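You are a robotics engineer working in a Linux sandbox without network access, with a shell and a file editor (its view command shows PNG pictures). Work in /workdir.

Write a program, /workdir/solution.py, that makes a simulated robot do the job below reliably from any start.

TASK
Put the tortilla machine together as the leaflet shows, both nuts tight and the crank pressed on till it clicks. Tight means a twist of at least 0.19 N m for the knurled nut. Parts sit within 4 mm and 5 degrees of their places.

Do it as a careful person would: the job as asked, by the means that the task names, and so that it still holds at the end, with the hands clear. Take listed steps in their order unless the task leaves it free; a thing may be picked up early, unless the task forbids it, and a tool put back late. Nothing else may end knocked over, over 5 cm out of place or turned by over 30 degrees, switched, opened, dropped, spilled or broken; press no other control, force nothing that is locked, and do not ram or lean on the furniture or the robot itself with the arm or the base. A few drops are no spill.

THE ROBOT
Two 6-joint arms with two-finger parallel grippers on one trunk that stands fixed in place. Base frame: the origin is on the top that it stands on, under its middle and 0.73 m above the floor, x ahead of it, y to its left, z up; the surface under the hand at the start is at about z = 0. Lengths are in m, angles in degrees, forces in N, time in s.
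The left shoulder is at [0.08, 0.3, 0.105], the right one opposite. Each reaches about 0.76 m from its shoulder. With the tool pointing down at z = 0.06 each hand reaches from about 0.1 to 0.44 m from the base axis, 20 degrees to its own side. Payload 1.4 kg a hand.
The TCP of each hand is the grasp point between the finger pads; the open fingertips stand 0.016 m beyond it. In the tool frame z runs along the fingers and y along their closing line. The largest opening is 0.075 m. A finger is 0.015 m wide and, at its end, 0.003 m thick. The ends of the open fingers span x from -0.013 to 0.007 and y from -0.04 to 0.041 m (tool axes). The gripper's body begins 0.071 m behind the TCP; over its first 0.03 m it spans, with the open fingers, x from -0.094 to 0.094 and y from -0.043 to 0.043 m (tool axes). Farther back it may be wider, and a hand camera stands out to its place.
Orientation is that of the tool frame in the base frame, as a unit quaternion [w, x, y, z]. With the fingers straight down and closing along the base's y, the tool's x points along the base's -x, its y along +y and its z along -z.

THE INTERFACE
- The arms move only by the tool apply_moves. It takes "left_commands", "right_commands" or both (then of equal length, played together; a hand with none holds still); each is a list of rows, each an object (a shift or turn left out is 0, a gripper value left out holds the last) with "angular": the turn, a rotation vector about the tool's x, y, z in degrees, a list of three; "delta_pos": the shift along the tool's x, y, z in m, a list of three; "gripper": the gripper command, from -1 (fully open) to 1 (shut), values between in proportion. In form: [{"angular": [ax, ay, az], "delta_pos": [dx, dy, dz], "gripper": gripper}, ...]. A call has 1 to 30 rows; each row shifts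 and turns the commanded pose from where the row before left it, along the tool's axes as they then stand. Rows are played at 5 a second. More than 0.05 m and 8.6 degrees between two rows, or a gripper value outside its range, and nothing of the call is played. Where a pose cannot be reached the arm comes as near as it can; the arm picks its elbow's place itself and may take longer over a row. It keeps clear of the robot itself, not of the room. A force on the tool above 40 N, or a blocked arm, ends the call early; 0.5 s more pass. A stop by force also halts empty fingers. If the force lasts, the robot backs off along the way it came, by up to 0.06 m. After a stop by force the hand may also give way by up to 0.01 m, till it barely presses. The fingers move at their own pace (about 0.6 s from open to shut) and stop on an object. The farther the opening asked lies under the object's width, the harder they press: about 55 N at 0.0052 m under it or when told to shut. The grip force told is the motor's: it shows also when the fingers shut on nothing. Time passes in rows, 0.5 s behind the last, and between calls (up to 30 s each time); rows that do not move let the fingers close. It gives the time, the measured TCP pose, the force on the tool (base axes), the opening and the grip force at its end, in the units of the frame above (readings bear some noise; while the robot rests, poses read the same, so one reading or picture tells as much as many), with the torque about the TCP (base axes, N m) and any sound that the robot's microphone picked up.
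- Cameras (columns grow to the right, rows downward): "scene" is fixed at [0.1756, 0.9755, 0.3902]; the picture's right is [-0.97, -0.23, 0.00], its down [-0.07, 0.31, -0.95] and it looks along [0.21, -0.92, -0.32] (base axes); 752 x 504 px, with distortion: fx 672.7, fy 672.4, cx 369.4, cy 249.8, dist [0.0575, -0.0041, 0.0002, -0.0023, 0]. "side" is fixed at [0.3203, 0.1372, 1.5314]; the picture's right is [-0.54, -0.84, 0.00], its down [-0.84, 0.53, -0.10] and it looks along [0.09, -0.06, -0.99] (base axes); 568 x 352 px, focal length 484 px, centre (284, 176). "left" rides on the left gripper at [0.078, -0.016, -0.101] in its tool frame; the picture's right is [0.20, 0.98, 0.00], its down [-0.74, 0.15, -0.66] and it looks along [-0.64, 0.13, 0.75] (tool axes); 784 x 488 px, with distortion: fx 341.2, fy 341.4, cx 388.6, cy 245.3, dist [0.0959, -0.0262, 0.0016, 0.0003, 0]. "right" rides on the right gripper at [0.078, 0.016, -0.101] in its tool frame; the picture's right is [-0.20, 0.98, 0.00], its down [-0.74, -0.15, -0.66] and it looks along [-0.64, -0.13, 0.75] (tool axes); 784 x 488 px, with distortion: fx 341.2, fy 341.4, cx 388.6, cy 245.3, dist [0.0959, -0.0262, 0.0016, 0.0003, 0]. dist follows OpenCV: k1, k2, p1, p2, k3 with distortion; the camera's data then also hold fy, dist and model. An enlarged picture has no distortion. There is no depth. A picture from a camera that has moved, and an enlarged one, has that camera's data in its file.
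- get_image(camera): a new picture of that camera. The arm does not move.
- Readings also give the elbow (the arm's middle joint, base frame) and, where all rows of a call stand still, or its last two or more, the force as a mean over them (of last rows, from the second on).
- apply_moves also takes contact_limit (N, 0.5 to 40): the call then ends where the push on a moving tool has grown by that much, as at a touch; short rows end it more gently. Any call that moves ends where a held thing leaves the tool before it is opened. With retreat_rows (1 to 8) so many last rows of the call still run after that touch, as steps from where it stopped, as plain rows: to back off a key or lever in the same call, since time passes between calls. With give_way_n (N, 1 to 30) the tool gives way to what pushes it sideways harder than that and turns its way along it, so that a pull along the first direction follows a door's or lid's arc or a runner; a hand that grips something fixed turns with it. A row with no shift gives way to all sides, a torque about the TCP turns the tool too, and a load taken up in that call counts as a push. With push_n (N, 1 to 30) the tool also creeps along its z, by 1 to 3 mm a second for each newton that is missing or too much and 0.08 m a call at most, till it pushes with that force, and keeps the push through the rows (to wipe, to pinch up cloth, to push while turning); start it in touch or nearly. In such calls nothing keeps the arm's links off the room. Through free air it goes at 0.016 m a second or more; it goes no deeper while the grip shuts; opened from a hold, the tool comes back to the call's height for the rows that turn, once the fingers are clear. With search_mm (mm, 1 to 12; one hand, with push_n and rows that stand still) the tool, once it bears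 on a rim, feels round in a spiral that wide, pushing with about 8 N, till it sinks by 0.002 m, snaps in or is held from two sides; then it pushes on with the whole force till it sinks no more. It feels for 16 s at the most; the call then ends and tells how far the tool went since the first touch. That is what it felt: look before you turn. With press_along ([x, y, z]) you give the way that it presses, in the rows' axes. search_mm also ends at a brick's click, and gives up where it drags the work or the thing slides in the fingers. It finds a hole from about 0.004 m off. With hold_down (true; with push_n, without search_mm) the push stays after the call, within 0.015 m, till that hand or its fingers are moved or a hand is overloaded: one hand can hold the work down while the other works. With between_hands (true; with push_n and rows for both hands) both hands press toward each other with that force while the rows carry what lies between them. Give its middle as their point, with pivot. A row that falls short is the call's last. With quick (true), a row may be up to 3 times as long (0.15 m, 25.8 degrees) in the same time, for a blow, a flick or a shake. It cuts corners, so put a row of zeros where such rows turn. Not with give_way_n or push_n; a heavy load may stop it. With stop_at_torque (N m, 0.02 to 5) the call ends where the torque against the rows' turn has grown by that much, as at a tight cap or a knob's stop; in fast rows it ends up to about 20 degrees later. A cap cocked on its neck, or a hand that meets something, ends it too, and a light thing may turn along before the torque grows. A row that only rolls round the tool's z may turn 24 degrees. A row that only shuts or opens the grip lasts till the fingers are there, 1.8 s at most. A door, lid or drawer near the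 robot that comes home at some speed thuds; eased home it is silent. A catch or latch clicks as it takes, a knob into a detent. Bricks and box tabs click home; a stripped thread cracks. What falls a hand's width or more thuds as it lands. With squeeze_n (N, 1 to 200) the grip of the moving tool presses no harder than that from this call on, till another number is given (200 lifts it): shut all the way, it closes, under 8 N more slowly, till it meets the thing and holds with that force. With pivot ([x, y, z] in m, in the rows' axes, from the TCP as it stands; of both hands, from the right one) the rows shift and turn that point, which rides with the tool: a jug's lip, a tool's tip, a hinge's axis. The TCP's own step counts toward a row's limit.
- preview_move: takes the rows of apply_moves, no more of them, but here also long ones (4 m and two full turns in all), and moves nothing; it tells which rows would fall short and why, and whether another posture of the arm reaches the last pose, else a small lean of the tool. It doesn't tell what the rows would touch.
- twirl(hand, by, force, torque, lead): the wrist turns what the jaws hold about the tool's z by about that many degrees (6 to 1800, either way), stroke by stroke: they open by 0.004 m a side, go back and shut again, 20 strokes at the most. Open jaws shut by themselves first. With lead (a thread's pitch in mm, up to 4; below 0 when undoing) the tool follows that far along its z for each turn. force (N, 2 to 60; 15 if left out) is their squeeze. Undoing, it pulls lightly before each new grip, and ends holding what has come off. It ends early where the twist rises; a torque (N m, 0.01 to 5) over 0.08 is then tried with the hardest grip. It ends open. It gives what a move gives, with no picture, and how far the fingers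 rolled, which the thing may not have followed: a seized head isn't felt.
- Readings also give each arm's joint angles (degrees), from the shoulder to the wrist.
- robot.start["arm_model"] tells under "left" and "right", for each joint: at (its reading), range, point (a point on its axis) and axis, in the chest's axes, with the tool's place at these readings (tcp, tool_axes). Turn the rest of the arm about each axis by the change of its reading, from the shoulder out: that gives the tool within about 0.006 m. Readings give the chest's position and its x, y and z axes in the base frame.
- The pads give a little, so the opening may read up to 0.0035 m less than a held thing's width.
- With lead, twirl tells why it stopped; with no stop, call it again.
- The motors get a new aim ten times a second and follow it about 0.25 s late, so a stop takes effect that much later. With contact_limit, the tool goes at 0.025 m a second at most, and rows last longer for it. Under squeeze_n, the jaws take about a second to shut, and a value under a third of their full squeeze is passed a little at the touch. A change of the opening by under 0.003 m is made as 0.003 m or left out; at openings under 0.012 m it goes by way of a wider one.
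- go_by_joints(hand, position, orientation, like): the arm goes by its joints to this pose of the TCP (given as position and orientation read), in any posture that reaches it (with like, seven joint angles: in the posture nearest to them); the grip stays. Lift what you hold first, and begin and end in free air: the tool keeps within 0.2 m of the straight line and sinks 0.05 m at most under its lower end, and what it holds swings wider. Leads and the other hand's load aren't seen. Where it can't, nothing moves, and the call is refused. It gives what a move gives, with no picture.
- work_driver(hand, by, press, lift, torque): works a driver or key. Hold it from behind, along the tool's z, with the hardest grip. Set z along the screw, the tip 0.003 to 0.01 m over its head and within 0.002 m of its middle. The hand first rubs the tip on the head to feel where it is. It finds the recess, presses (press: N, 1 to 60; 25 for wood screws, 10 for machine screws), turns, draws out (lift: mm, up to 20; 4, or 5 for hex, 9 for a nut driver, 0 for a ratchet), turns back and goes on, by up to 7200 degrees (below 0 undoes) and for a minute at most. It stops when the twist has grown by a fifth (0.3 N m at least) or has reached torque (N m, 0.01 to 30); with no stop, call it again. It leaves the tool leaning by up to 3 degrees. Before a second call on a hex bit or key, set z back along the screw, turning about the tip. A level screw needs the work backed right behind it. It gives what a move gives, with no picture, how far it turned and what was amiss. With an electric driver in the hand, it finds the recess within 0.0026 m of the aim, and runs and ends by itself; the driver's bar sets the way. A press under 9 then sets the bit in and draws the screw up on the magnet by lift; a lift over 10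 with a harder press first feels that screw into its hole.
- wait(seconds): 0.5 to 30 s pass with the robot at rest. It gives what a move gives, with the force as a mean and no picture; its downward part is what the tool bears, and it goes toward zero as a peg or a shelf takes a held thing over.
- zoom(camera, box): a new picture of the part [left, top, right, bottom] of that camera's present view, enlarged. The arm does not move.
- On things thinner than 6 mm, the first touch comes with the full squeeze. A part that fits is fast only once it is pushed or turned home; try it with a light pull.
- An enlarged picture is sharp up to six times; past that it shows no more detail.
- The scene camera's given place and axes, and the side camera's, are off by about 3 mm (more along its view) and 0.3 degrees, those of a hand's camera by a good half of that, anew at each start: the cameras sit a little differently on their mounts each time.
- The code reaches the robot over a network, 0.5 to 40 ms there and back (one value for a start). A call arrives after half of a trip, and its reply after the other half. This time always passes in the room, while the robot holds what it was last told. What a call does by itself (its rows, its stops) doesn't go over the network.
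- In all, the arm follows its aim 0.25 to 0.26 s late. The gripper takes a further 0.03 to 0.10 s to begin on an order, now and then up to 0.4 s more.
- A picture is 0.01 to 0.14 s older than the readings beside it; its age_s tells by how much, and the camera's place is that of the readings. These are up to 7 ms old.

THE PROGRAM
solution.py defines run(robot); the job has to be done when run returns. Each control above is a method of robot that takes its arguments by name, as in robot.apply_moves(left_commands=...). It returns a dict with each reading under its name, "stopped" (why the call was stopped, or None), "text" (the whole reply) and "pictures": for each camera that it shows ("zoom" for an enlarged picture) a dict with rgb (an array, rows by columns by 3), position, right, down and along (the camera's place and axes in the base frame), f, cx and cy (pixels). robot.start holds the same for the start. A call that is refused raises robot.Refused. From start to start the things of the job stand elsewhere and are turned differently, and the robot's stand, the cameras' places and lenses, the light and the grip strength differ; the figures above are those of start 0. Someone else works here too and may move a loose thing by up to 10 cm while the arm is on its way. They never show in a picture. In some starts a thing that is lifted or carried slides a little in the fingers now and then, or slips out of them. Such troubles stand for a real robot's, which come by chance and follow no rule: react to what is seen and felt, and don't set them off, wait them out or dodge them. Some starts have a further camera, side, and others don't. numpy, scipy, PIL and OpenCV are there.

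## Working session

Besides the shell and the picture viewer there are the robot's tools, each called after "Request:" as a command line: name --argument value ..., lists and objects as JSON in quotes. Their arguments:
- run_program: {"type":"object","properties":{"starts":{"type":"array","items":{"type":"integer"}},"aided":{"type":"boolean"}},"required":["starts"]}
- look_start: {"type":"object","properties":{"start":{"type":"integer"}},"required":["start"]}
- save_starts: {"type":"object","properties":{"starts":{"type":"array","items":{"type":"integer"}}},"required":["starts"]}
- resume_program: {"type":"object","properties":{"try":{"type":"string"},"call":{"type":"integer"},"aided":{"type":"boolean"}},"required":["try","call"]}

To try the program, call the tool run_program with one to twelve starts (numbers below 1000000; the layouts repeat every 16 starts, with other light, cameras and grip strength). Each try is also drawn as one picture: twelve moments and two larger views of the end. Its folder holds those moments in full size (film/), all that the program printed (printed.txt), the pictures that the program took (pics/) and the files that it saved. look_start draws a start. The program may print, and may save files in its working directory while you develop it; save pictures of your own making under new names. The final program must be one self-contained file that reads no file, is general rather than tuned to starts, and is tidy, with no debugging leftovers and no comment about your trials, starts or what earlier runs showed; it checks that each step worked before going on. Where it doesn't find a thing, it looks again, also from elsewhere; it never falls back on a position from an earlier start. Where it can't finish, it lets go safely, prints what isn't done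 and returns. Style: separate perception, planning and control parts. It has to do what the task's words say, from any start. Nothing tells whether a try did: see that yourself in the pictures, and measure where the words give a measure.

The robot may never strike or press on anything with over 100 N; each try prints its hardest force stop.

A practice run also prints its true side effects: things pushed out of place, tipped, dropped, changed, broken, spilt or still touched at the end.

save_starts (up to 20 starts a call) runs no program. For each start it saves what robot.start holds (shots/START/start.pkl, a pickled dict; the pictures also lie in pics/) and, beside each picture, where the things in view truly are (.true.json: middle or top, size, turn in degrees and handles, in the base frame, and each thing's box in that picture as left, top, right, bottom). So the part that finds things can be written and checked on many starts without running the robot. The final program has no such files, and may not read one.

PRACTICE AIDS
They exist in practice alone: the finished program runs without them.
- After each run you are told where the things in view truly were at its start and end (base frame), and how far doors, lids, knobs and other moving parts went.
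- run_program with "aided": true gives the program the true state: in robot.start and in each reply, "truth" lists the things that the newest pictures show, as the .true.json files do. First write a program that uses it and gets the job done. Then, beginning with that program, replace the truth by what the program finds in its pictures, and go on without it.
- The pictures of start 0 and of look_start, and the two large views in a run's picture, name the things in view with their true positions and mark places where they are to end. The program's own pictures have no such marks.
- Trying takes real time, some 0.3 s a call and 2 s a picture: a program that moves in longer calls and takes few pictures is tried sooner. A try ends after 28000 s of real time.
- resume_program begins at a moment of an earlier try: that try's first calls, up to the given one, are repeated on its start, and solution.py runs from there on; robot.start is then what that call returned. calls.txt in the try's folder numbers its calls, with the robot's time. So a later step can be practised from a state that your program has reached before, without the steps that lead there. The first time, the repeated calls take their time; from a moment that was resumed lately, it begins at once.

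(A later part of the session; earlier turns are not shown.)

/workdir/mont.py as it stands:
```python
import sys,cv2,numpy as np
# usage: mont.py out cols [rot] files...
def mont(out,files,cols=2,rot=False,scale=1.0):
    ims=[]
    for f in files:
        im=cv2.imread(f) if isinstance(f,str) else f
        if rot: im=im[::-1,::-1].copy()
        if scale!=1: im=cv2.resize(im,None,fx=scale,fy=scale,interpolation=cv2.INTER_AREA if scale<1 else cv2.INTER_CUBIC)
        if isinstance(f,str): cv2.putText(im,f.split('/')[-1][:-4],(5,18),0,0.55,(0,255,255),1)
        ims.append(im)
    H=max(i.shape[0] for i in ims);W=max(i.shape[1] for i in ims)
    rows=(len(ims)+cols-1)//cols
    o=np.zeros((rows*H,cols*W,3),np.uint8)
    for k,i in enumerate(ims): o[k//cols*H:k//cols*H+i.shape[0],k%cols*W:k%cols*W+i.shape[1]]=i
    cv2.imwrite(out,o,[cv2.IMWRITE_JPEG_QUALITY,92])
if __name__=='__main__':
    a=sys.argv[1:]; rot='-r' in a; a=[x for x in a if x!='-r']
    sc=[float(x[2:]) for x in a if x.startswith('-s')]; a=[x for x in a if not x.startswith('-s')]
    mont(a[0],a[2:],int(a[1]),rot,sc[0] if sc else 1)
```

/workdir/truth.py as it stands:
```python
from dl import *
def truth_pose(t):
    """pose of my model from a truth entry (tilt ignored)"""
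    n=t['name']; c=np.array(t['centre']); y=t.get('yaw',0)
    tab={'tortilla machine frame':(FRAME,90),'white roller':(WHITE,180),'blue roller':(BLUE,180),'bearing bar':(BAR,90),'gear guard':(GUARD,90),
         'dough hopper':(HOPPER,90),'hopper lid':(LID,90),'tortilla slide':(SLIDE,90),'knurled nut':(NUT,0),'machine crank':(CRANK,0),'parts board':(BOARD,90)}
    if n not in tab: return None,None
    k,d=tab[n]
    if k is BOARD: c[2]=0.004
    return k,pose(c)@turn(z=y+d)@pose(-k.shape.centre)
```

```bash
cd /workdir; cat src/c_kin.py src/d_vision.py
```

```text
# =============================================================================
# Models: the arms
# =============================================================================

LIMITS = np.array([[-148, 148], [-88, 118], [2, 175], [-88, 88], [2, 178], [-118, 118]], float)
COMPLIANCE = np.array([0.72, 0.72, 0.72, 5.7, 5.7, 5.7])  # degrees per N m
UPPER_ARM, FOREARM, WRIST, TOOL = 0.264, (0.245, 0.06), 0.074, (0.044, 0.0, 0.1663)


def side_of(hand):
    return 1 if hand == "left" else -1


def other_hand(hand):
    return HANDS[hand == HANDS[0]]


def arm_base(hand):
    return np.array([0.06, 0.3 * side_of(hand), 0.105])


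def arm_frames(hand, q):
    """Poses of shoulder, elbow, the two wrist joints and the tool at joint angles q (degrees)."""
    side = side_of(hand)
    shoulder = pose(arm_base(hand)) @ turn(z=-side * q[0]) @ shift(0.02) @ turn(y=q[1])
    elbow = shoulder @ shift(z=UPPER_ARM) @ turn(y=q[2] - 90)
    bend = elbow @ shift(FOREARM[0], 0, FOREARM[1]) @ turn(y=q[3])
    swivel = bend @ shift(WRIST) @ turn(z=side * (q[4] - 90)) @ turn(y=90)
    return shoulder, elbow, bend, swivel, swivel @ turn(z=-side * q[5]) @ shift(*TOOL)


def forward(hand, q):
    return arm_frames(hand, q)[-1]


def joints_for(hand, tools):
    """Joint angles (degrees) for one tool pose or a stack of them; NaN where out of reach."""
    side, axes = side_of(hand), tools[..., :3, :3]
    wrist = tools[..., :3, 3] - axes @ TOOL - arm_base(hand)
    yaw = np.arctan2(wrist[..., 1], wrist[..., 0])
    cos, sin = np.cos(yaw)[..., None], np.sin(yaw)[..., None]
    ahead = cos * axes[..., 0, :] + sin * axes[..., 1, :]
    across, up = cos * axes[..., 1, :] - sin * axes[..., 0, :], axes[..., 2, :]
    dip = np.arctan2(-up[..., 2], ahead[..., 2])
    reach = np.hypot(wrist[..., 0], wrist[..., 1]) - 0.02 - WRIST * np.cos(dip)
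    height = wrist[..., 2] + WRIST * np.sin(dip)
    far = np.hypot(reach, height)
    corner = (UPPER_ARM ** 2 + far ** 2 - np.hypot(*FOREARM) ** 2) / (2 * UPPER_ARM * far)
    lean = np.arctan2(reach, height) - np.arccos(np.where(np.abs(corner) < 0.995, corner, np.nan))
    slope = (np.arctan2(UPPER_ARM * np.cos(lean) - height, reach - UPPER_ARM * np.sin(lean))
             + np.arctan2(FOREARM[1], FOREARM[0]))
    normal = np.sin(dip)[..., None] * ahead + np.cos(dip)[..., None] * up
    roll = np.arctan2(normal[..., 1], -normal[..., 0])
    swing = np.arcsin(np.clip(across[..., 2], -1, 1))
    return np.degrees(np.stack([-side * yaw, lean, slope - lean + np.pi / 2, dip - slope,
                                np.pi / 2 + side * swing, -side * roll], axis=-1))


def slack(q):
    """Degrees left to the nearest joint limit."""
    return np.nan_to_num(np.minimum(q - LIMITS[:, 0], LIMITS[:, 1] - q).min(axis=-1), nan=-99.0)


def joint_twists(hand, q):
    """The tool's twist, in its own axes, for one degree of each joint."""
    back = inverse(forward(hand, q))
    return np.array([to_twist(back @ forward(hand, q + 0.01 * step)) * 100 for step in np.eye(6)]).T


def yielding(hand, q, point, force):
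    """How far (degrees) the joints give way to a force, in the base's axes, on a point in the tool's axes."""
    local = forward(hand, q)[:3, :3].T @ force
    return COMPLIANCE * np.degrees(np.r_[local, np.cross(point, local)] @ joint_twists(hand, q))


def bending(q):
    """How the joints' offsets and their sag under the links' weight add to the angles read."""
    lean, slope, dip = np.moveaxis(np.radians(np.cumsum(q[..., 1:4], axis=-1) - [0, 104, 90]), -1, 0)
    out = np.zeros(q.shape + (11,))
    out[..., :6] = np.eye(6)
    out[..., 1, 6] = np.sin(lean)
    out[..., 1, 7] = out[..., 2, 8] = np.cos(slope)
    out[..., 2, 9] = out[..., 3, 10] = np.cos(dip)
    return out


def read_pose(reading, hand):
    w, x, y, z = reading[hand + "_orientation"]
    return pose(reading[hand + "_position"], Rotation.from_quat([x, y, z, w]).as_matrix())


def camera_pose(picture):
    left, _, right = np.linalg.svd(np.c_[picture["right"], picture["down"], picture["along"]])
    return pose(picture["position"], left @ right)


# =============================================================================
# Perception: matching a model to one picture
# =============================================================================

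DICE = np.random.default_rng(0)

# Hue (degrees in Lab), its spread, and the range of saturation of each coloured tone.
TONES = {"red": (36, 9, 0.68, 2.0), "brown": (44, 12, 0.3, 0.62), "blue": (279, 18, 0.32, 2.0),
         "yellow": (87, 8, 0.6, 2.0), "brass": (78, 16, 0.5, 2.0), "wood": (72, 8, 0.27, 0.48)}


def ramp(values, start, end):
    return np.clip((values - start) / (end - start), 0, 1)


class View:
    """A picture without distortion, and what is read from it."""

    WAYS = 8

    def __init__(self, picture, cast=(1, 1, 1)):
        rgb = picture["rgb"]
        self.height, self.width = rgb.shape[:2]
        self.focus = np.array([picture["f"], picture.get("fy", picture["f"])])
        self.middle = np.array([picture["cx"], picture["cy"]]) - 0.5
        lens = np.array([[self.focus[0], 0, self.middle[0]], [0, self.focus[1], self.middle[1]], [0, 0, 1]])
        us, vs = cv2.initUndistortRectifyMap(lens, np.array(picture.get("dist", np.zeros(5)), float), None, lens,
                                             (self.width, self.height), cv2.CV_32FC1)
        self.valid = (us > 3) & (us < self.width - 4) & (vs > 3) & (vs < self.height - 4)
        self.valid[:3] = self.valid[-3:] = self.valid[:, :3] = self.valid[:, -3:] = False
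        self.rgb = cv2.remap(rgb, us, vs, cv2.INTER_CUBIC, borderMode=cv2.BORDER_REPLICATE)
        balanced = self.rgb.astype(np.float32) / np.float32(255 * np.asarray(cast))
        self.lab = cv2.GaussianBlur(cv2.cvtColor(balanced.clip(0, 1), cv2.COLOR_RGB2Lab), (0, 0), 0.7)
        self.maps, self.edges = {}, (None, None)

    def pixels(self, points):
        return points[..., :2] / np.maximum(points[..., 2:], 1e-3) * self.focus + self.middle

    def cells(self, points):
        """Row and column of points in the camera's axes; points outside fall on the border."""
        uv = self.pixels(points) + 0.5
        return (np.clip(uv[..., 1], 0, self.height - 1).astype(np.intp),
                np.clip(uv[..., 0], 0, self.width - 1).astype(np.intp))

    def tone(self, name):
        """How well each pixel fits a tone, from 0 to 1."""
        if name not in self.maps:
            light, a, b = cv2.split(cv2.GaussianBlur(self.lab, (0, 0), 0.8))
            saturation = np.hypot(a, b) / (light + 16)
            hue = np.degrees(np.arctan2(b, a))
            if name in TONES:
                middle, width, low, high = TONES[name]
                off = np.abs((hue - middle + 180) % 360 - 180)
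                fits = (ramp(off, 2 * width, width) * ramp(saturation, low - 0.1, low)
                        * ramp(saturation, high + 0.1, high))
            else:
                green = ramp(-a / (light + 16), 0.05, 0.1)
                grey = ramp(saturation, 0.33, 0.22) * (1 - green)
                fits = {"white": grey * ramp(light, 25, 40), "steel": grey * ramp(light, 12, 22),
                        "black": ramp(light, 40, 28)}[name]
            self.maps[name] = fits.astype(np.float16)
        return self.maps[name]

    def slope(self):
        return np.hypot(*(cv2.Sobel(self.lab[..., 0], cv2.CV_32F, *order, scale=1 / 8) for order in ((1, 0), (0, 1))))

    def edge_map(self, reach):
        """For each way an edge can run, whether one runs that way within reach pixels."""
        if reach != self.edges[0]:
            dx, dy = (cv2.Sobel(self.lab, cv2.CV_32F, *order, scale=1 / 8) for order in ((1, 0), (0, 1)))
            xx, yy, xy = (cv2.GaussianBlur(np.sum(m, axis=2), (0, 0), 1.2) for m in (dx * dx, dy * dy, dx * dy))
            power = np.hypot(xx - yy, 2 * xy)
            way = np.arctan2(2 * xy, xx - yy) + np.pi
            layers = []
            for k in range(self.WAYS):
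                layer = power / (power + 3) * ramp(np.cos(way - 2 * np.pi * k / self.WAYS), 0.55, 0.9)
                layer = cv2.dilate(layer.astype(np.float32), np.ones((reach | 1, reach | 1), np.uint8))
                layers.append(cv2.GaussianBlur(layer, (0, 0), reach / 3))
            layers = np.array(layers)
            self.edges = reach, (layers - 0.7 * layers.mean(axis=0)).astype(np.float16)
        return self.edges[1].astype(np.float32)

    def free_of(self, covers):
        """The pixels that none of the shapes, given with their poses before the camera, covers."""
        mask = np.zeros((self.height, self.width), np.uint8)
        for shape, place in covers:
            for solid in shape.solids:
                corners = carry(place, solid.corners)
                if corners[:, 2].max() > 0.01:
                    corners[:, 2] = np.maximum(corners[:, 2], 0.005)
                    cv2.fillConvexPoly(mask, cv2.convexHull(np.round(self.pixels(corners)).astype(np.int32)), 1)
        return self.valid & (cv2.dilate(mask, np.ones((5, 5), np.uint8)) == 0)


def facing_edges(shape, eye):
    rays = eye - shape.points
    first, second = np.sum(rays * shape.normal1, axis=1) > 0, np.sum(rays * shape.normal2, axis=1) > 0
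    return np.flatnonzero(np.where(shape.sharp, first | second, first ^ second))


def facing_spots(shape, eye):
    """Spots of a known tone that face the eye; polished steel shows its tone on top alone."""
    facing = np.sum(unit(eye - shape.spots) * shape.spot_normals, axis=1) > 0.2
    mirror = (shape.spot_tones == "steel") & (shape.spot_normals[:, 2] < 0.5)
    return np.flatnonzero(facing & ~mirror & (shape.spot_tones != ""))


def in_sight(view, shape, place, points, covers):
    """Which of the shape's points the picture shows."""
    seen = carry(place, points)
    shown = (seen[:, 2] > 0.02) & view.valid[view.cells(seen)]
    shown[shown] = ~shape.hides(inverse(place)[:3, 3], points[shown])
    for other, where, grow in covers:
        back = inverse(where)
        shown[shown] = ~other.hides(back[:3, 3], carry(back, seen[shown]), grow)
    return shown


class Edges:
    """The model's visible edges at one pose, and the picture's contrast across each."""

    def __init__(self, view, shape, place, covers, reach):
        chosen = facing_edges(shape, inverse(place)[:3, 3])
        seen = carry(place, shape.points[chosen])
        step = view.pixels(seen + shape.length[chosen, None] * shape.along[chosen] @ place[:3, :3].T) - view.pixels(seen)
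        size = np.minimum(np.linalg.norm(step, axis=1), 12)
        keep = np.diff(np.floor(np.r_[0, np.cumsum(size)] / 3)) > 0
        keep[keep] = in_sight(view, shape, place, shape.points[chosen[keep]], covers)
        chosen, seen, along = chosen[keep], seen[keep], unit(step[keep])
        self.reach, self.size, self.pixels = reach, np.maximum(size[keep], 3), view.pixels(seen)
        across = np.c_[-along[:, 1], along[:, 0]]
        rate = np.c_[across, -np.sum(across * seen[:, :2], axis=1) / seen[:, 2]] * view.focus[0] / seen[:, 2:]
        rate = rate @ place[:3, :3]
        self.rates = np.c_[rate, np.cross(shape.points[chosen], rate)]
        if len(chosen):
            line = self.pixels[:, None] + np.arange(-reach - 1, reach + 2)[None, :, None] * across[:, None]
            strips = [cv2.remap(view.lab, (line + aside * along[:, None]).astype(np.float32), None, cv2.INTER_LINEAR,
                                borderMode=cv2.BORDER_REPLICATE) for aside in (-1.5, 0, 1.5)]
            profile = sum(strips) / 3
            contrast = np.linalg.norm(profile[:, 2:] - profile[:, :-2], axis=2) / 2
            lengthwise = np.linalg.norm(strips[2] - strips[0], axis=2)[:, 1:-1] / 3
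            self.contrast = contrast * ramp(lengthwise / (contrast + 0.5), 0.6, 0.25)
            before, here, after = contrast[:, :-2], contrast[:, 1:-1], contrast[:, 2:]
            peak = (here > before) & (here >= after) & (here > 0.8)
            self.offsets = (np.arange(1 - reach, reach)
                            + peak * 0.5 * (before - after) / np.minimum(before - 2 * here + after, -1e-6))
            self.strength = peak * np.minimum(self.contrast[:, 1:-1] / 3, 1.5) ** 1.5

    def best_twist(self, start, cov):
        """Tries twists at random, ever nearer to the best, for the one that lies on most contrast."""
        some = np.arange(0, len(self.rates), max(1, len(self.rates) // 250))
        merit = np.minimum(self.contrast[some] / 3, 1)
        merit -= merit.mean(axis=1, keepdims=True)
        best = start
        for k in range(6):
            soft = cv2.GaussianBlur(merit, (0, 1), max(0.7, self.reach / 10 * 0.7 ** k), sigmaY=0.01)
            soft[:, [0, -1]] = 0
            twists = best + DICE.normal(size=(1200, 6)) @ np.linalg.cholesky(cov + 1e-14 * np.eye(6)).T
            twists[0] = best
            cells = np.clip(twists @ self.rates[some].T + self.reach + 0.5, 0, 2 * self.reach).astype(np.intp)
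            order = np.argsort(-soft[np.arange(len(some)), cells].mean(axis=1))[:40]
            best, cov = twists[order[0]], 0.8 * np.cov(twists[order].T) + 0.05 * cov
        return best

    def pair(self, twist, blur, aside=0.0):
        """The offset of the picture's edge that goes with each sample, and the trust in it."""
        pull = self.strength * np.exp(-0.5 * ((self.offsets - (self.rates @ twist + aside)[:, None]) / blur) ** 2)
        total = pull.sum(axis=1)
        nearest = self.offsets[np.arange(len(pull)), pull.argmax(axis=1)]
        offsets = nearest if blur < 1.6 else (pull * self.offsets).sum(axis=1) / (total + 1e-9)
        return offsets, total / (total + 0.15)


class Match:
    """A fitted pose before the camera, what the edges tell about it, and how well they fit."""

    def __init__(self, place, knowledge=np.zeros((6, 6))):
        self.place, self.knowledge, self.pull = place, knowledge, np.zeros(6)
        self.support = self.tint = self.clutter = self.length = self.reach = 0.0
        self.taken = False

    @property
    def merit(self):
        return self.support * ramp(self.tint, -0.1, 0.75) * ramp(self.clutter, 1.5, 0.1) * ramp(self.length, 10, 50)

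    @property
    def evidence(self):
        """The length of edge (pixels) that fits better than it would by chance."""
        return (self.merit - 0.4) * self.length

    def credible(self, least):
        """The wider the search was, the better a match has to be."""
        return self.merit > least + 0.13 * ramp(self.reach, 8, 30)


def match(view, shape, guess, cov, covers=()):
    """Fits the shape's edges to the picture, from a guess with the given covariance."""
    prior, place, reach = np.linalg.inv(cov), guess, None
    edges = Edges(view, shape, place, covers, 2)
    if len(edges.size) < 8:
        return Match(guess)
    widest = int(np.clip(2.8 * np.sqrt(np.mean(np.sum(edges.rates @ cov * edges.rates, axis=1))), 6, 56))
    for reach in sorted({widest, max(widest // 2, 5), max(widest // 4, 5), 4}, reverse=True) + [4]:
        edges = Edges(view, shape, place, covers, reach)
        if len(edges.size) < 8:
            return Match(guess)
        rates, moved, twist = edges.rates, to_twist(inverse(guess) @ place), np.zeros(6)
        if reach > 7:
            twist = edges.best_twist(twist, np.linalg.inv(prior + rates.T @ rates / len(rates) / (reach / 3.5) ** 2))
        for blur in np.geomspace(max(reach / 7, 1.3), max(reach / 12, 0.8), 5):
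            offsets, trust = edges.pair(twist, blur)
            weights = trust * edges.size / 8 / blur ** 2
            knowledge = rates.T @ (rates * weights[:, None])
            twist = np.linalg.solve(knowledge + prior, rates.T @ (weights * offsets) - prior @ moved)
        place = place @ from_twist(twist)
    found = Match(place)
    found.knowledge, found.pull = knowledge, rates.T @ (weights * (offsets - rates @ twist))
    found.support = np.average(edges.pair(twist, 0.7)[1], weights=edges.size)
    found.length, found.reach = edges.size.sum(), widest
    spots = facing_spots(shape, inverse(place)[:3, 3])
    spots = spots[in_sight(view, shape, place, shape.spots[spots], covers)]
    rows, columns = view.cells(carry(place, shape.spots[spots]))
    fits = [view.tone(name)[row, column] for name, row, column in zip(shape.spot_tones[spots], rows, columns)]
    telling = np.where(shape.spot_tones[spots] == "black", 20.0, 1.0)
    found.tint = np.average(fits, weights=telling) if len(fits) > 3 else 0.6
    inner = np.linalg.norm(np.c_[columns, rows][:, None] - edges.pixels, axis=2).min(axis=1, initial=99) > 3.5
    inner &= (shape.spot_tones[spots] != "steel") | (shape.spot_normals[spots, 2] > 0.999)
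    found.clutter = np.sum(ramp(view.slope[rows, columns][inner], 2, 4)) / (inner.sum() + 3)
    return found


@functools.lru_cache(maxsize=None)
def sketch(shape, bearing, rise, edge_count=56, spot_count=16):
    """A few edge samples and spots that show when the shape is seen from that direction."""
    bearing, rise = np.radians([bearing, rise])
    eye = shape.centre + 0.3 * np.array([np.cos(bearing) * np.cos(rise), np.sin(bearing) * np.cos(rise), np.sin(rise)])
    edges, spots = facing_edges(shape, eye), facing_spots(shape, eye)
    edges, spots = edges[~shape.hides(eye, shape.points[edges])], spots[~shape.hides(eye, shape.spots[spots])]
    if not len(spots):
        spots = np.flatnonzero(shape.spot_tones != "")
    lengths = np.cumsum(shape.length[edges])
    return (edges[np.searchsorted(lengths, (np.arange(edge_count) + 0.5) / edge_count * lengths[-1])],
            spots[np.arange(spot_count) * len(spots) // spot_count])


def scan(view, camera, kind, rest, area, free, count=3):
    """The likeliest places on the table for a part lying that way, by its tones and edges."""
    shape, back = kind.shape, inverse(camera)
    step = float(np.clip(shape.radius / 13, 2.5 * MM, 10 * MM))
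    grid = np.stack(np.meshgrid(*(np.arange(*ends, step) for ends in area), [4 * MM]), axis=-1).reshape(-1, 3)
    names, counts = np.unique(shape.spot_tones[shape.spot_tones != ""], return_counts=True)
    tones = np.array([np.where(free, view.tone(name), np.nan) for name in names], np.float32)
    tone_of = np.searchsorted(names, shape.spot_tones).clip(0, len(names) - 1)
    middles = carry(back, grid + carry(rest, shape.centre))
    near = max(3, int(0.8 * shape.radius * view.focus[0] / 0.3)) | 1
    hint = cv2.blur(np.nan_to_num(tones[counts.argmax()]), (near, near))[view.cells(middles)]
    inside = np.all(np.abs(view.pixels(middles) - view.middle) < view.middle + near / 2, axis=1)
    grid = grid[inside & (hint > 0.04) & (middles[:, 2] > 0.04) & (np.linalg.norm(middles, axis=1) < 0.52)]
    edges = np.where(free, view.edge_map(max(3, int(1.3 * step * view.focus[0] / 0.3))), np.nan)
    round_one = kind.axis is not None and abs(rest[2, kind.axis]) > 0.99
    sweep = 360 / len(kind.same) if abs(rest[2, 2]) > 0.99 else 360
    found = []
    for yaw in [0] if round_one else np.linspace(0, sweep, int(np.radians(sweep) * shape.radius / step / 1.7), False):
        way = turn(z=yaw) @ rest
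        rays = unit((camera[:3, 3] - grid - carry(way, shape.centre)) @ way[:3, :3])
        codes = (np.round(np.degrees(np.arctan2(rays[:, 1], rays[:, 0])) / 15) * 100
                 + np.round(np.degrees(np.arcsin(rays[:, 2])) / 15) + 50).astype(int)
        codes, which = np.unique(codes, return_inverse=True)
        if not len(codes):
            continue
        sketches = [sketch(shape, code // 100 * 15, (code % 100 - 50) * 15) for code in codes]
        origins, before = (grid @ back[:3, :3].T).astype(np.float32), back @ way
        spots = np.array([s[1] for s in sketches])[which]
        tint = seen_mean(tones[(tone_of[spots], *view.cells(carry(before, shape.spots)[spots] + origins[:, None]))])
        good = np.flatnonzero(tint > 0.4)
        samples = np.array([s[0] for s in sketches])[which[good]]
        scores = edge_fit(view, edges, shape, before, samples, origins[good]) * ramp(tint[good], 0.1, 0.8)
        found += [(scores[k], pose(grid[good[k]]) @ way) for k in np.argsort(-scores)[:60]]
    best = []
    for score, place in sorted(found, key=lambda entry: -entry[0]):
        if score > 0.12 and len(best) < count and not any(alike(kind, place, other) for _, other in best):
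            best.append((score, place))
    return best


def edge_fit(view, edges, shape, place, samples, shifts):
    """For each shift of the shape before the camera, how well its edge samples lie on the picture's edges."""
    seen = carry(place, shape.points)[samples] + shifts[:, None]
    along = (shape.along @ place[:3, :3].T)[samples]
    run = along[..., :2] - seen[..., :2] * along[..., 2:] / seen[..., 2:]
    ways = np.round(np.arctan2(run[..., 1], run[..., 0]) / np.pi * View.WAYS).astype(np.intp) % View.WAYS
    return seen_mean(edges[(ways, *view.cells(seen))])


def seen_mean(values):
    """The mean of each row over the samples in sight; rows that are largely hidden count less."""
    shown = np.isfinite(values).sum(axis=1)
    return np.nansum(values, axis=1) / np.maximum(shown, 0.6 * values.shape[1])


def alike(kind, a, b, leeway=1.0):
    apart = np.linalg.norm(carry(a, kind.shape.centre) - carry(b, kind.shape.centre))
    return (apart < leeway * (0.2 * kind.shape.radius + 5 * MM)
            and gap(nearest_twin(kind, a, b), b)[1] < 20 * leeway)
```

```bash
cd /workdir; cat devrun.py sol_full.py build.py sub.py lg.sh
```

```text
"""dev harness: logging, overlays, checkpoints"""
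import os,io,traceback
from devtools import *
import dl
KINDS={('K',n):k for n,k in vars(dl).items() if isinstance(k,Kind)}
class Pk(pickle.Pickler):
    def persistent_id(s,o):
        if isinstance(o,Kind): return [n for n,k in KINDS.items() if k is o][0] if o in KINDS.values() else ('S',o.name)
        if isinstance(o,Proxy): return ('R','')
class Un(pickle.Unpickler):
    def persistent_load(s,p):
        p=tuple(p)
        return s.robot if p[0]=='R' else KINDS[p] if p[0]=='K' else [k for k in STORED.values() if k.name==p[1]][0]
class Proxy:
    def __init__(s,r): s.r=r; s.n=0; s.start=r.start; s.Refused=r.Refused; s.t=0; s.truth=None
    def __getattr__(s,name):
        f=getattr(s.r,name)
        def g(**k):
            s.n+=1; rep=f(**k); s.t=rep.get('t',s.t)
            if name=='apply_moves':
                with open('moves.pkl','ab') as fh: pickle.dump((s.n,k,{a:b for a,b in rep.items() if a not in('pictures','truth')},[t.kind.name for t in CUR['job'].world.things if isinstance(t.parent,Tool)]),fh)
            if rep.get('truth') and name in('get_image',): s.truth=rep['truth']
            if any(w in rep.get('text','').lower() for w in('click','sound','thud','crack','hear')): log('SOUND',[l for l in rep['text'].split('\n') if any(w in l.lower() for w in('click','sound','thud','crack','hear'))])
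            if s.t>CUR.get('limit',3000): raise SystemError('time limit')
            if rep.get('stopped'): log('STOP',name,rep['stopped'])
            for key in rep:
                if key not in SEEN and not key.startswith(('left_','right_','left j','right j')): log('KEY',key,rep[key])
            return rep
        return g
CUR={}; SEEN={'stops so far','taken','t','pictures','text','stopped','truth','chest position','chest axes'}
def log(*a):
    r=CUR.get('r'); line='[%d %.0fs] '%(r.n,r.t) if r else ''
    with open('log.txt','a') as f: print(line+' '.join(map(str,a)),file=f)
def mm(T): t=to_twist(T); return '(%.1f %.1f %.1f|%.1f %.1f %.1f)'%(*t[:3]*1e3,*np.degrees(t[3:]))
def sig(C): d=np.sqrt(np.diag(C)); return 's(%.1f %.1f %.1f|%.1f %.1f %.1f)'%(*d[:3]*1e3,*np.degrees(d[3:]))
def wrap(cls,name,before=None,after=None):
    f=getattr(cls,name)
    def g(s,*a,**k):
        if before: before(s,*a,**k)
        out=f(s,*a,**k)
        if after: after(s,out,*a,**k)
        return out
    setattr(cls,name,g)
def after_track_all(s,out,hand,view,sought=None,slack=None):
    if 'r' not in CUR: return
    r=CUR['r']
    if r.n!=CUR.get('lastpic'):
        CUR['lastpic']=r.n; os.makedirs('ov',exist_ok=True); cv2.imwrite('ov/%04d.jpg'%r.n,world_overlay(s.world,hand,view),[1,88])
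    if sought is not None:
        w=s.world; fr=w.all(FRAME)[0]
        log(' look',hand[0],sought.kind.name,'merit %.2f'%out.merit,'' if out.taken else 'NOT TAKEN','moved',mm(inverse(CUR['before'])@w.between(fr,sought)[0]),'at',mm(w.between(fr,sought)[0]),sig(w.doubt(fr,sought)),CUR.get('fm',''))
def before_track_all(s,hand,view,sought=None,slack=None):
    CUR['fm']=-1
    if sought is not None: CUR['before']=s.world.between(s.world.all(FRAME)[0],sought)[0]
def after_track(s,out,hand,view,thing,slack=None,loose=None):
    CUR['last']=out
def after_anchor(s,out,*a): CUR['fm']='-' if out is None else '%s %.2f/%.0f'%(out.kind.name[:4],CUR['last'].merit,CUR['last'].length)
wrap(Sight,'anchor',None,after_anchor)
wrap(Sight,'track_all',before_track_all,after_track_all); wrap(Sight,'track',None,after_track)
wrap(Hands,'set_fingers',None,lambda s,out,hand,o,**k:log(' fingers',hand[0],'%.1f -> %.1f'%(o*1e3,out*1e3),'F',s.reply[hand+'_gripper_force']))
def force(s,hand): return np.round(s.hands.reply.get(hand+'_contact_force'),0)
wrap(Worker,'lower',None,lambda s,out,thing,seat,grasp,a,b:log(' lower %.1f->%.1f: %.1f'%(a*1e3,b*1e3,out*1e3),force(s,grasp.hand)))
wrap(Worker,'wiggle',None,lambda s,out,thing,seat,grasp,h:log(' wiggle',out))
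def after_approach(s,g,thing,seat,grips=None):
    if g is None: log('approach: no grasp'); return
    log('approach',seat.name,g.hand,'c%.1f rel%.1f w%.1f'%(g.cost,g.release*1e3,g.grip.width*1e3),mm(g.grip.place))
wrap(Worker,'approach',None,after_approach)
wrap(Job,'complete',None,lambda s,out,seat:(log('DONE' if out else 'FAILED',seat.name,mm(seat.part.place) if seat.part else ''),save(s,seat.name)))
wrap(Worker,'search',lambda s,near,*a:log('search',np.round(near*1e3),[k.name for k in s.sight.missing()]),lambda s,out,near,*a:log('searched; missing',[k.name for k in s.sight.missing()]))
wrap(Worker,'press',None,lambda s,out,thing,seat,grasp:log(' pressed',mm(s.world.between(s.frame,thing)[0])))
wrap(Job,'screw_down',None,lambda s,out,seat,bar,**k:log('screwed',out,'askew %.1f'%(askew(bar)*1e3)))
wrap(Job,'slacken',None,lambda s,out,seat:log('slackened'))
wrap(Job,'inspect',None,lambda s,out:[log(' final',seat.name,seat.done,mm(inverse(seat.home)@seat.lie())) for seat in s.seats])
def after_survey(job,out):
    s=int(os.getcwd().split('start')[-1].split('_')[0])%16
    fy=[t for t in truth_list(s) if 'frame' in t['name']][0]['centre'][1]; log('survey',compare(job.world,truth_list(s)),'rack',None if job.world.rack is None else ((job.world.rack[:2,3]-[0.819,fy-0.365])*1e3).round()); save(job,'survey')
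wrap(Worker,'survey',None,after_survey)
wrap(Job,'straighten',lambda s,seat:log('straighten from %.1f'%(askew(seat)*1e3),mm(seat.part.place)),lambda s,out,seat:log('straightened %.1f'%(askew(seat)*1e3),mm(seat.part.place)))
wrap(Worker,'post_lookout',None,lambda s,out,hand,thing:log(' lookout',out,np.round(s.world.tools[hand].q)))
def after_send(s,out,hand,rows,**k):
    if k.get('quick'): log(' stroke',len(rows),s.reply[hand+'_contact_force'],s.reply[hand+'_wrist_torque'],'%.1f'%(s.reply[hand+'_opening']*1e3),'lag',mm(inverse(forward(hand,s.wish[hand]))@forward(hand,s.world.tools[hand].q)))
wrap(Hands,'send',None,after_send)
import builtins
dl.print=lambda *a:(log('PRINT',*a),builtins.print(*a))
def save(job,tag):
    r=CUR['r']; os.makedirs('st',exist_ok=True); rep=job.hands.reply; job.hands.reply={k:v for k,v in rep.items() if k!='pictures'}
    with open('st/%d.pkl'%r.n,'wb') as f: Pk(f).dump(job)
    import resource; log('== checkpoint',tag,'cpu %.0f'%time.process_time(),'mem %.0f'%(resource.getrusage(0).ru_maxrss/1e3))
def load(path,robot):
    with open(path,'rb') as f: u=Un(f); u.robot=robot; return u.load()
def begin(robot,resume=None):
    r=Proxy(robot); CUR['r']=r
    if resume:
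        job=load('/workdir/runs/%s/st/%d.pkl'%resume,r); r.n=resume[1]
        fresh=leaflet()
        for a,b in zip(fresh,job.seats): a.part=b.part; a.done=b.done
        job.seats=fresh
    else: job=Job(r)
    CUR['job']=job; return job
def guarded(f):
    def run(robot):
        try: f(robot)
        except Exception: log(traceback.format_exc())
    return run
def true(*names):
    log('   TRUE',[(t['name'].split()[-1],np.round(np.array(t['centre'])*1e3).astype(int).tolist(),t.get('yaw'),t.get('tilt')) for t in CUR['r'].truth or [] if any(n in t['name'] for n in names)])
import sys; sys.path.insert(0,'/workdir')
from devrun import *
@guarded
def run(robot):
    job=begin(robot); CUR['limit']=1700
    job.survey()
    if all([job.complete(seat) for seat in job.seats]): job.inspect()
    job.finish(); log('UNDONE',[seat.name for seat in job.seats if not seat.done])
import glob
open('/workdir/solution.py','w').write(''.join(open(f).read() for f in sorted(glob.glob('/workdir/src/*.py'))))
def sub(p,a,b):
    p='/workdir/'+p; s=open(p).read(); assert s.count(a)==1,(p,a,s.count(a)); open(p,'w').write(s.replace(a,b))
def between(p,a,b,new):
    p='/workdir/'+p; s=open(p).read(); i=s.index(a); j=s.index(b,i); open(p,'w').write(s[:i]+new+s[j:])
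#!/bin/bash
# lg.sh run from to
grep -v "stops so far\|KEY taken" runs/$1/log.txt | awk -F'[][ ]' -v a=$2 -v b=$3 '$2>=a && $2<=b' | sed 's/ merit / m/; s/ moved / mv/; s/ frame / f/; s/ s([^)]*)//' | cut -c1-${4:-170}
```

```bash
cd /workdir; for s in 16 18 22 25 29; do echo == $s; grep -n "screwed\|straighten\|DONE\|FAILED\|PRINT\|final" runs/025_start$s/log.txt | cut -c1-150; done; cat t35.py; cat devtools.py dl.py
```

```text
== 16
13:[66 118s] DONE white roller (23.5 -0.4 81.6|0.2 0.6 0.2)
26:[95 163s] DONE blue roller (-24.0 0.1 81.0|-0.0 0.5 -0.0)
43:[127 212s] DONE bearing bar (-1.8 -68.3 87.1|-0.3 4.3 -178.8)
57:[157 256s] DONE bearing bar (-1.5 68.8 88.6|0.2 0.8 -0.3)
114:[228 430s] screwed True askew 1.4
115:[228 430s] DONE nut (-0.5 -67.6 113.8|-0.3 -0.4 74.5)
169:[299 596s] screwed True askew 1.1
170:[299 596s] DONE nut (0.1 68.9 112.6|0.2 0.9 -165.5)
184:[330 634s] PRINT gear guard: the gear guard does not sit right
186:[330 634s] PRINT gear guard: the gear guard cannot be gripped where it lies
188:[330 634s] PRINT gear guard: the gear guard cannot be gripped where it lies
190:[330 634s] PRINT gear guard: the gear guard cannot be gripped where it lies
192:[330 634s] PRINT gear guard: the gear guard cannot be gripped where it lies
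194:[330 634s] PRINT gear guard: the gear guard cannot be gripped where it lies
195:[330 634s] FAILED gear guard 
230:[410 769s] PRINT hopper: the hopper does not go in
264:[486 896s] PRINT hopper: the hopper does not go in
305:[578 1046s] PRINT hopper: the hopper does not go in
334:[643 1148s] PRINT hopper: the hopper does not go in
379:[747 1310s] PRINT hopper: the hopper does not go in
412:[821 1428s] PRINT hopper: the hopper does not go in
413:[821 1428s] FAILED hopper 
440:[880 1521s] PRINT lid: the lid is not where it was
443:[916 1584s] PRINT lid: no lid is to be seen
446:[954 1664s] PRINT lid: no lid is to be seen
== 18
13:[63 112s] DONE white roller (23.4 0.2 80.7|-0.1 0.9 0.2)
27:[95 164s] DONE blue roller (-24.2 0.2 80.5|0.2 0.3 0.3)
41:[127 210s] DONE bearing bar (-1.3 -67.8 86.5|1.6 0.4 0.6)
53:[152 242s] DONE bearing bar (-1.9 68.5 88.6|1.9 1.1 0.4)
112:[222 409s] screwed True askew 0.2
113:[222 409s] DONE nut (0.0 -68.3 113.3|0.4 0.2 -164.5)
167:[291 566s] screwed True askew 0.5
168:[291 566s] DONE nut (-0.2 68.4 112.9|0.1 0.4 -45.5)
181:[320 602s] PRINT gear guard: the gear guard does not sit right
183:[320 602s] PRINT gear guard: the gear guard cannot be gripped where it lies
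185:[320 602s] PRINT gear guard: the gear guard cannot be gripped where it lies
187:[320 602s] PRINT gear guard: the gear guard cannot be gripped where it lies
189:[320 602s] PRINT gear guard: the gear guard cannot be gripped where it lies
191:[320 602s] PRINT gear guard: the gear guard cannot be gripped where it lies
192:[320 602s] FAILED gear guard 
205:[347 641s] DONE hopper (0.2 -1.0 105.5|-0.7 -0.3 179.8)
223:[383 698s] DONE lid (-0.5 0.7 150.0|-0.3 -0.9 180.0)
230:[397 724s] PRINT slide: the slide is not where it was
247:[459 816s] DONE slide (-4.7 1.6 14.3|1.1 -0.8 0.7)
264:[501 873s] DONE crank (24.6 -84.8 78.9|0.2 93.0 0.2)
266:[503 881s] UNDONE ['gear guard']
== 22
14:[69 122s] DONE white roller (23.6 2.1 81.4|0.2 -0.1 -0.1)
27:[97 166s] DONE blue roller (-23.9 -1.1 80.7|0.0 -0.9 0.1)
40:[124 204s] DONE bearing bar (0.7 -67.6 86.6|0.1 -0.2 -0.1)
52:[149 241s] DONE bearing bar (-2.4 69.6 87.9|1.2 -2.2 180.0)
103:[212 398s] screwed True askew 0.8
104:[212 398s] DONE nut (-0.2 -67.8 113.4|0.0 -0.2 14.3)
161:[282 573s] screwed True askew 1.1
162:[282 573s] DONE nut (0.5 68.7 112.9|0.3 0.1 -30.4)
175:[311 610s] PRINT gear guard: the gear guard does not sit right
177:[311 610s] PRINT gear guard: the gear guard cannot be gripped where it lies
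179:[311 610s] PRINT gear guard: the gear guard cannot be gripped where it lies
181:[311 610s] PRINT gear guard: the gear guard cannot be gripped where it lies
183:[311 610s] PRINT gear guard: the gear guard cannot be gripped where it lies
185:[311 610s] PRINT gear guard: the gear guard cannot be gripped where it lies
186:[311 610s] FAILED gear guard 
199:[338 652s] DONE hopper (0.5 1.1 105.5|0.2 0.3 0.3)
224:[394 742s] DONE lid (1.1 1.2 150.7|0.7 0.4 179.6)
242:[455 837s] DONE slide (-3.9 -3.9 13.0|0.3 -0.1 -0.2)
260:[497 898s] DONE crank (24.2 -84.6 78.9|0.7 90.2 -0.1)
262:[499 903s] UNDONE ['gear guard']
== 25
13:[65 115s] DONE white roller (23.4 1.6 81.8|0.4 2.4 0.0)
27:[97 164s] DONE blue roller (-23.4 1.0 80.7|-0.1 -0.8 -0.0)
40:[124 202s] DONE bearing bar (0.2 -68.5 87.0|0.4 0.4 0.3)
52:[150 240s] DONE bearing bar (-0.2 68.6 86.9|-0.6 2.0 -179.7)
105:[217 407s] screwed True askew 0.3
106:[217 407s] DONE nut (-0.3 -67.5 113.6|-0.6 0.4 179.3)
161:[286 592s] screwed True askew 0.7
162:[286 592s] DONE nut (-0.1 68.6 112.9|0.3 -0.5 163.9)
175:[316 629s] PRINT gear guard: the gear guard does not sit right
177:[316 629s] PRINT gear guard: the gear guard cannot be gripped where it lies
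179:[316 629s] PRINT gear guard: the gear guard cannot be gripped where it lies
181:[316 629s] PRINT gear guard: the gear guard cannot be gripped where it lies
183:[316 629s] PRINT gear guard: the gear guard cannot be gripped where it lies
185:[316 629s] PRINT gear guard: the gear guard cannot be gripped where it lies
186:[316 629s] FAILED gear guard 
200:[345 674s] DONE hopper (1.2 0.2 105.2|0.1 -0.1 0.1)
213:[372 716s] DONE lid (2.7 1.1 149.7|0.7 0.3 -179.6)
230:[429 795s] PRINT slide: the slide is not yet at its stop
235:[441 809s] DONE slide (-3.0 -3.3 12.1|-0.5 -0.7 -0.8)
253:[482 865s] DONE crank (23.8 -84.3 79.2|0.3 90.2 -0.3)
255:[484 872s] UNDONE ['gear guard']
== 29
14:[69 121s] DONE white roller (23.3 1.5 81.6|0.3 1.2 0.2)
26:[93 157s] DONE blue roller (-23.6 0.1 80.7|0.0 0.7 0.1)
39:[121 196s] DONE bearing bar (0.4 -67.8 86.1|-0.5 -0.0 0.0)
51:[147 234s] DONE bearing bar (-0.8 68.2 87.2|0.9 -0.2 0.3)
109:[222 414s] screwed True askew 0.1
110:[222 414s] DONE nut (-0.3 -67.4 112.9|0.8 -0.3 -119.8)
166:[292 586s] screwed True askew 0.7
167:[292 586s] DONE nut (0.0 68.5 112.8|0.4 0.3 -29.1)
181:[323 623s] DONE gear guard (-2.3 94.6 13.6|-1.9 0.5 0.4)
196:[357 675s] DONE hopper (-0.3 2.0 103.5|0.1 -1.0 179.9)
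199:[359 683s] PRINT lid: the lid is not where it was
213:[391 734s] DONE lid (0.6 1.4 149.7|-1.2 -0.8 180.0)
230:[449 815s] DONE slide (-2.2 -2.3 13.8|0.3 -1.6 0.2)
246:[490 873s] DONE crank (23.6 -84.7 79.1|0.4 89.7 0.0)
248:[496 889s]  final white roller True (-0.6 0.1 0.5|0.3 0.0 0.1)
249:[496 889s]  final blue roller True (0.3 -0.6 0.3|-0.3 0.0 0.1)
250:[496 889s]  final bearing bar True (0.2 -0.3 0.3|-0.5 0.1 -0.4)
251:[496 889s]  final bearing bar True (0.5 -0.1 0.9|0.5 0.1 0.4)
252:[496 889s]  final nut True (0.7 0.3 0.3|-0.1 -0.2 0.0)
253:[496 889s]  final nut True (0.4 -0.2 0.5|0.5 0.2 0.0)
254:[496 889s]  final gear guard True (-1.1 -0.3 1.4|-2.0 -0.4 0.1)
255:[496 889s]  final hopper True (-0.5 0.7 1.1|-0.1 -0.3 0.0)
256:[496 889s]  final lid True (0.4 2.0 0.6|-0.9 -1.0 0.3)
257:[496 889s]  final slide True (-2.1 -1.2 0.8|1.1 -0.0 0.2)
258:[496 889s]  final crank True (0.4 0.8 -0.2|0.3 90.2 -0.2)
259:[498 895s] UNDONE []
from devrun import *
class R: start=None; Refused=Exception
for a in sys.argv[1:]:
    run,n=a.split(':'); job=load('runs/%s/st/%s.pkl'%(run,n),Proxy(R))
    print(a)
    for seat in job.seats[2:4]:
        holes=np.array([[-40,0,26.7],[40,0,26.7]])*MM
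        print('  ',mm(seat.lie()),((carry(seat.lie(),holes)-carry(seat.home,holes))[:,:2]*1e3).round(1).tolist(),sig(job.world.doubt(job.frame,seat.part)))
    print('  offset',mm(job.seats[7].offset()))
from truth import *
def overlay(view,items,rot=True):
    """items: (shape, place in camera, colour)"""
    im=view.rgb[...,::-1].copy(); S=16
    for shape,place,col in items:
        ch=facing_edges(shape,inverse(place)[:3,3]); ch=ch[in_sight(view,shape,place,shape.points[ch],())]
        for p in view.pixels(carry(place,shape.points[ch])):
            cv2.circle(im,(int(p[0]*S),int(p[1]*S)),8,col,-1,cv2.LINE_AA,4)
    return im[::-1,::-1].copy() if rot else im
def world_overlay(world,hand,view):
    back=inverse(world.cameras[hand].pose)
    return overlay(view,[(t.kind.shape,back@t.pose,(0,255,0)) for t in world.things]+[(gripper_shape(world.tools[hand].opening),back@world.tools[hand].pose,(0,255,255))])
def compare(world,tr):
    items=[truth_pose(t) for t in tr]; out=[]
    for k,T in items:
        if k is None: continue
        c=[t for t in world.all(k)]
        if not c: out.append('%s MISSING'%k.name); continue
        d=lambda t:carry(t.pose,k.shape.centre)-carry(T,k.shape.centre)
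        t=min(c,key=lambda t:np.linalg.norm(d(t)))
        out.append('%s %s %.0f'%(k.name.split()[-1] if 'roller' not in k.name else k.name[:4],(d(t)*1e3).round().astype(int),gap(nearest_twin(k,T,t.pose),t.pose)[1])+(' !!!' if np.linalg.norm(d(t))>0.015 else ''))
    return '; '.join(out)
def truth_list(s):
    T={}
    for f in glob.glob(f'/workdir/shots/{s%16}/pics/*.true.json'):
        j=json.load(open(f)); j=j['things'] if isinstance(j,dict) else j
        for t in j:
            if 'centre' in t: T[t['name'],tuple(t['centre'])]=t
    out=list(T.values())
    if s%16==14 and sum(t['name']=='knurled nut' for t in out)<2: out.append({'name':'knurled nut','centre':[0.289,0.1,0.016],'yaw':0})
    return out
def survey_log(s): return pickle.load(open(glob.glob(f'/workdir/runs/01[45]_start{s}/log.pkl')[0],'rb'))
"""dev loader: executes the src pieces"""
import glob,pickle,json,time,sys
for f in sorted(glob.glob('/workdir/src/*.py')): exec(compile(open(f).read(),f,'exec'))
from mont import mont
np.set_printoptions(precision=2,suppress=True,linewidth=190)

import ctypes
def one_thread():
        lib=ctypes.CDLL(p)
        for n in ('scipy_openblas_set_num_threads64_','scipy_openblas_set_num_threads','openblas_set_num_threads','openblas_set_num_threads64_'):
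            if hasattr(lib,n): getattr(lib,n)(1)
one_thread()
```

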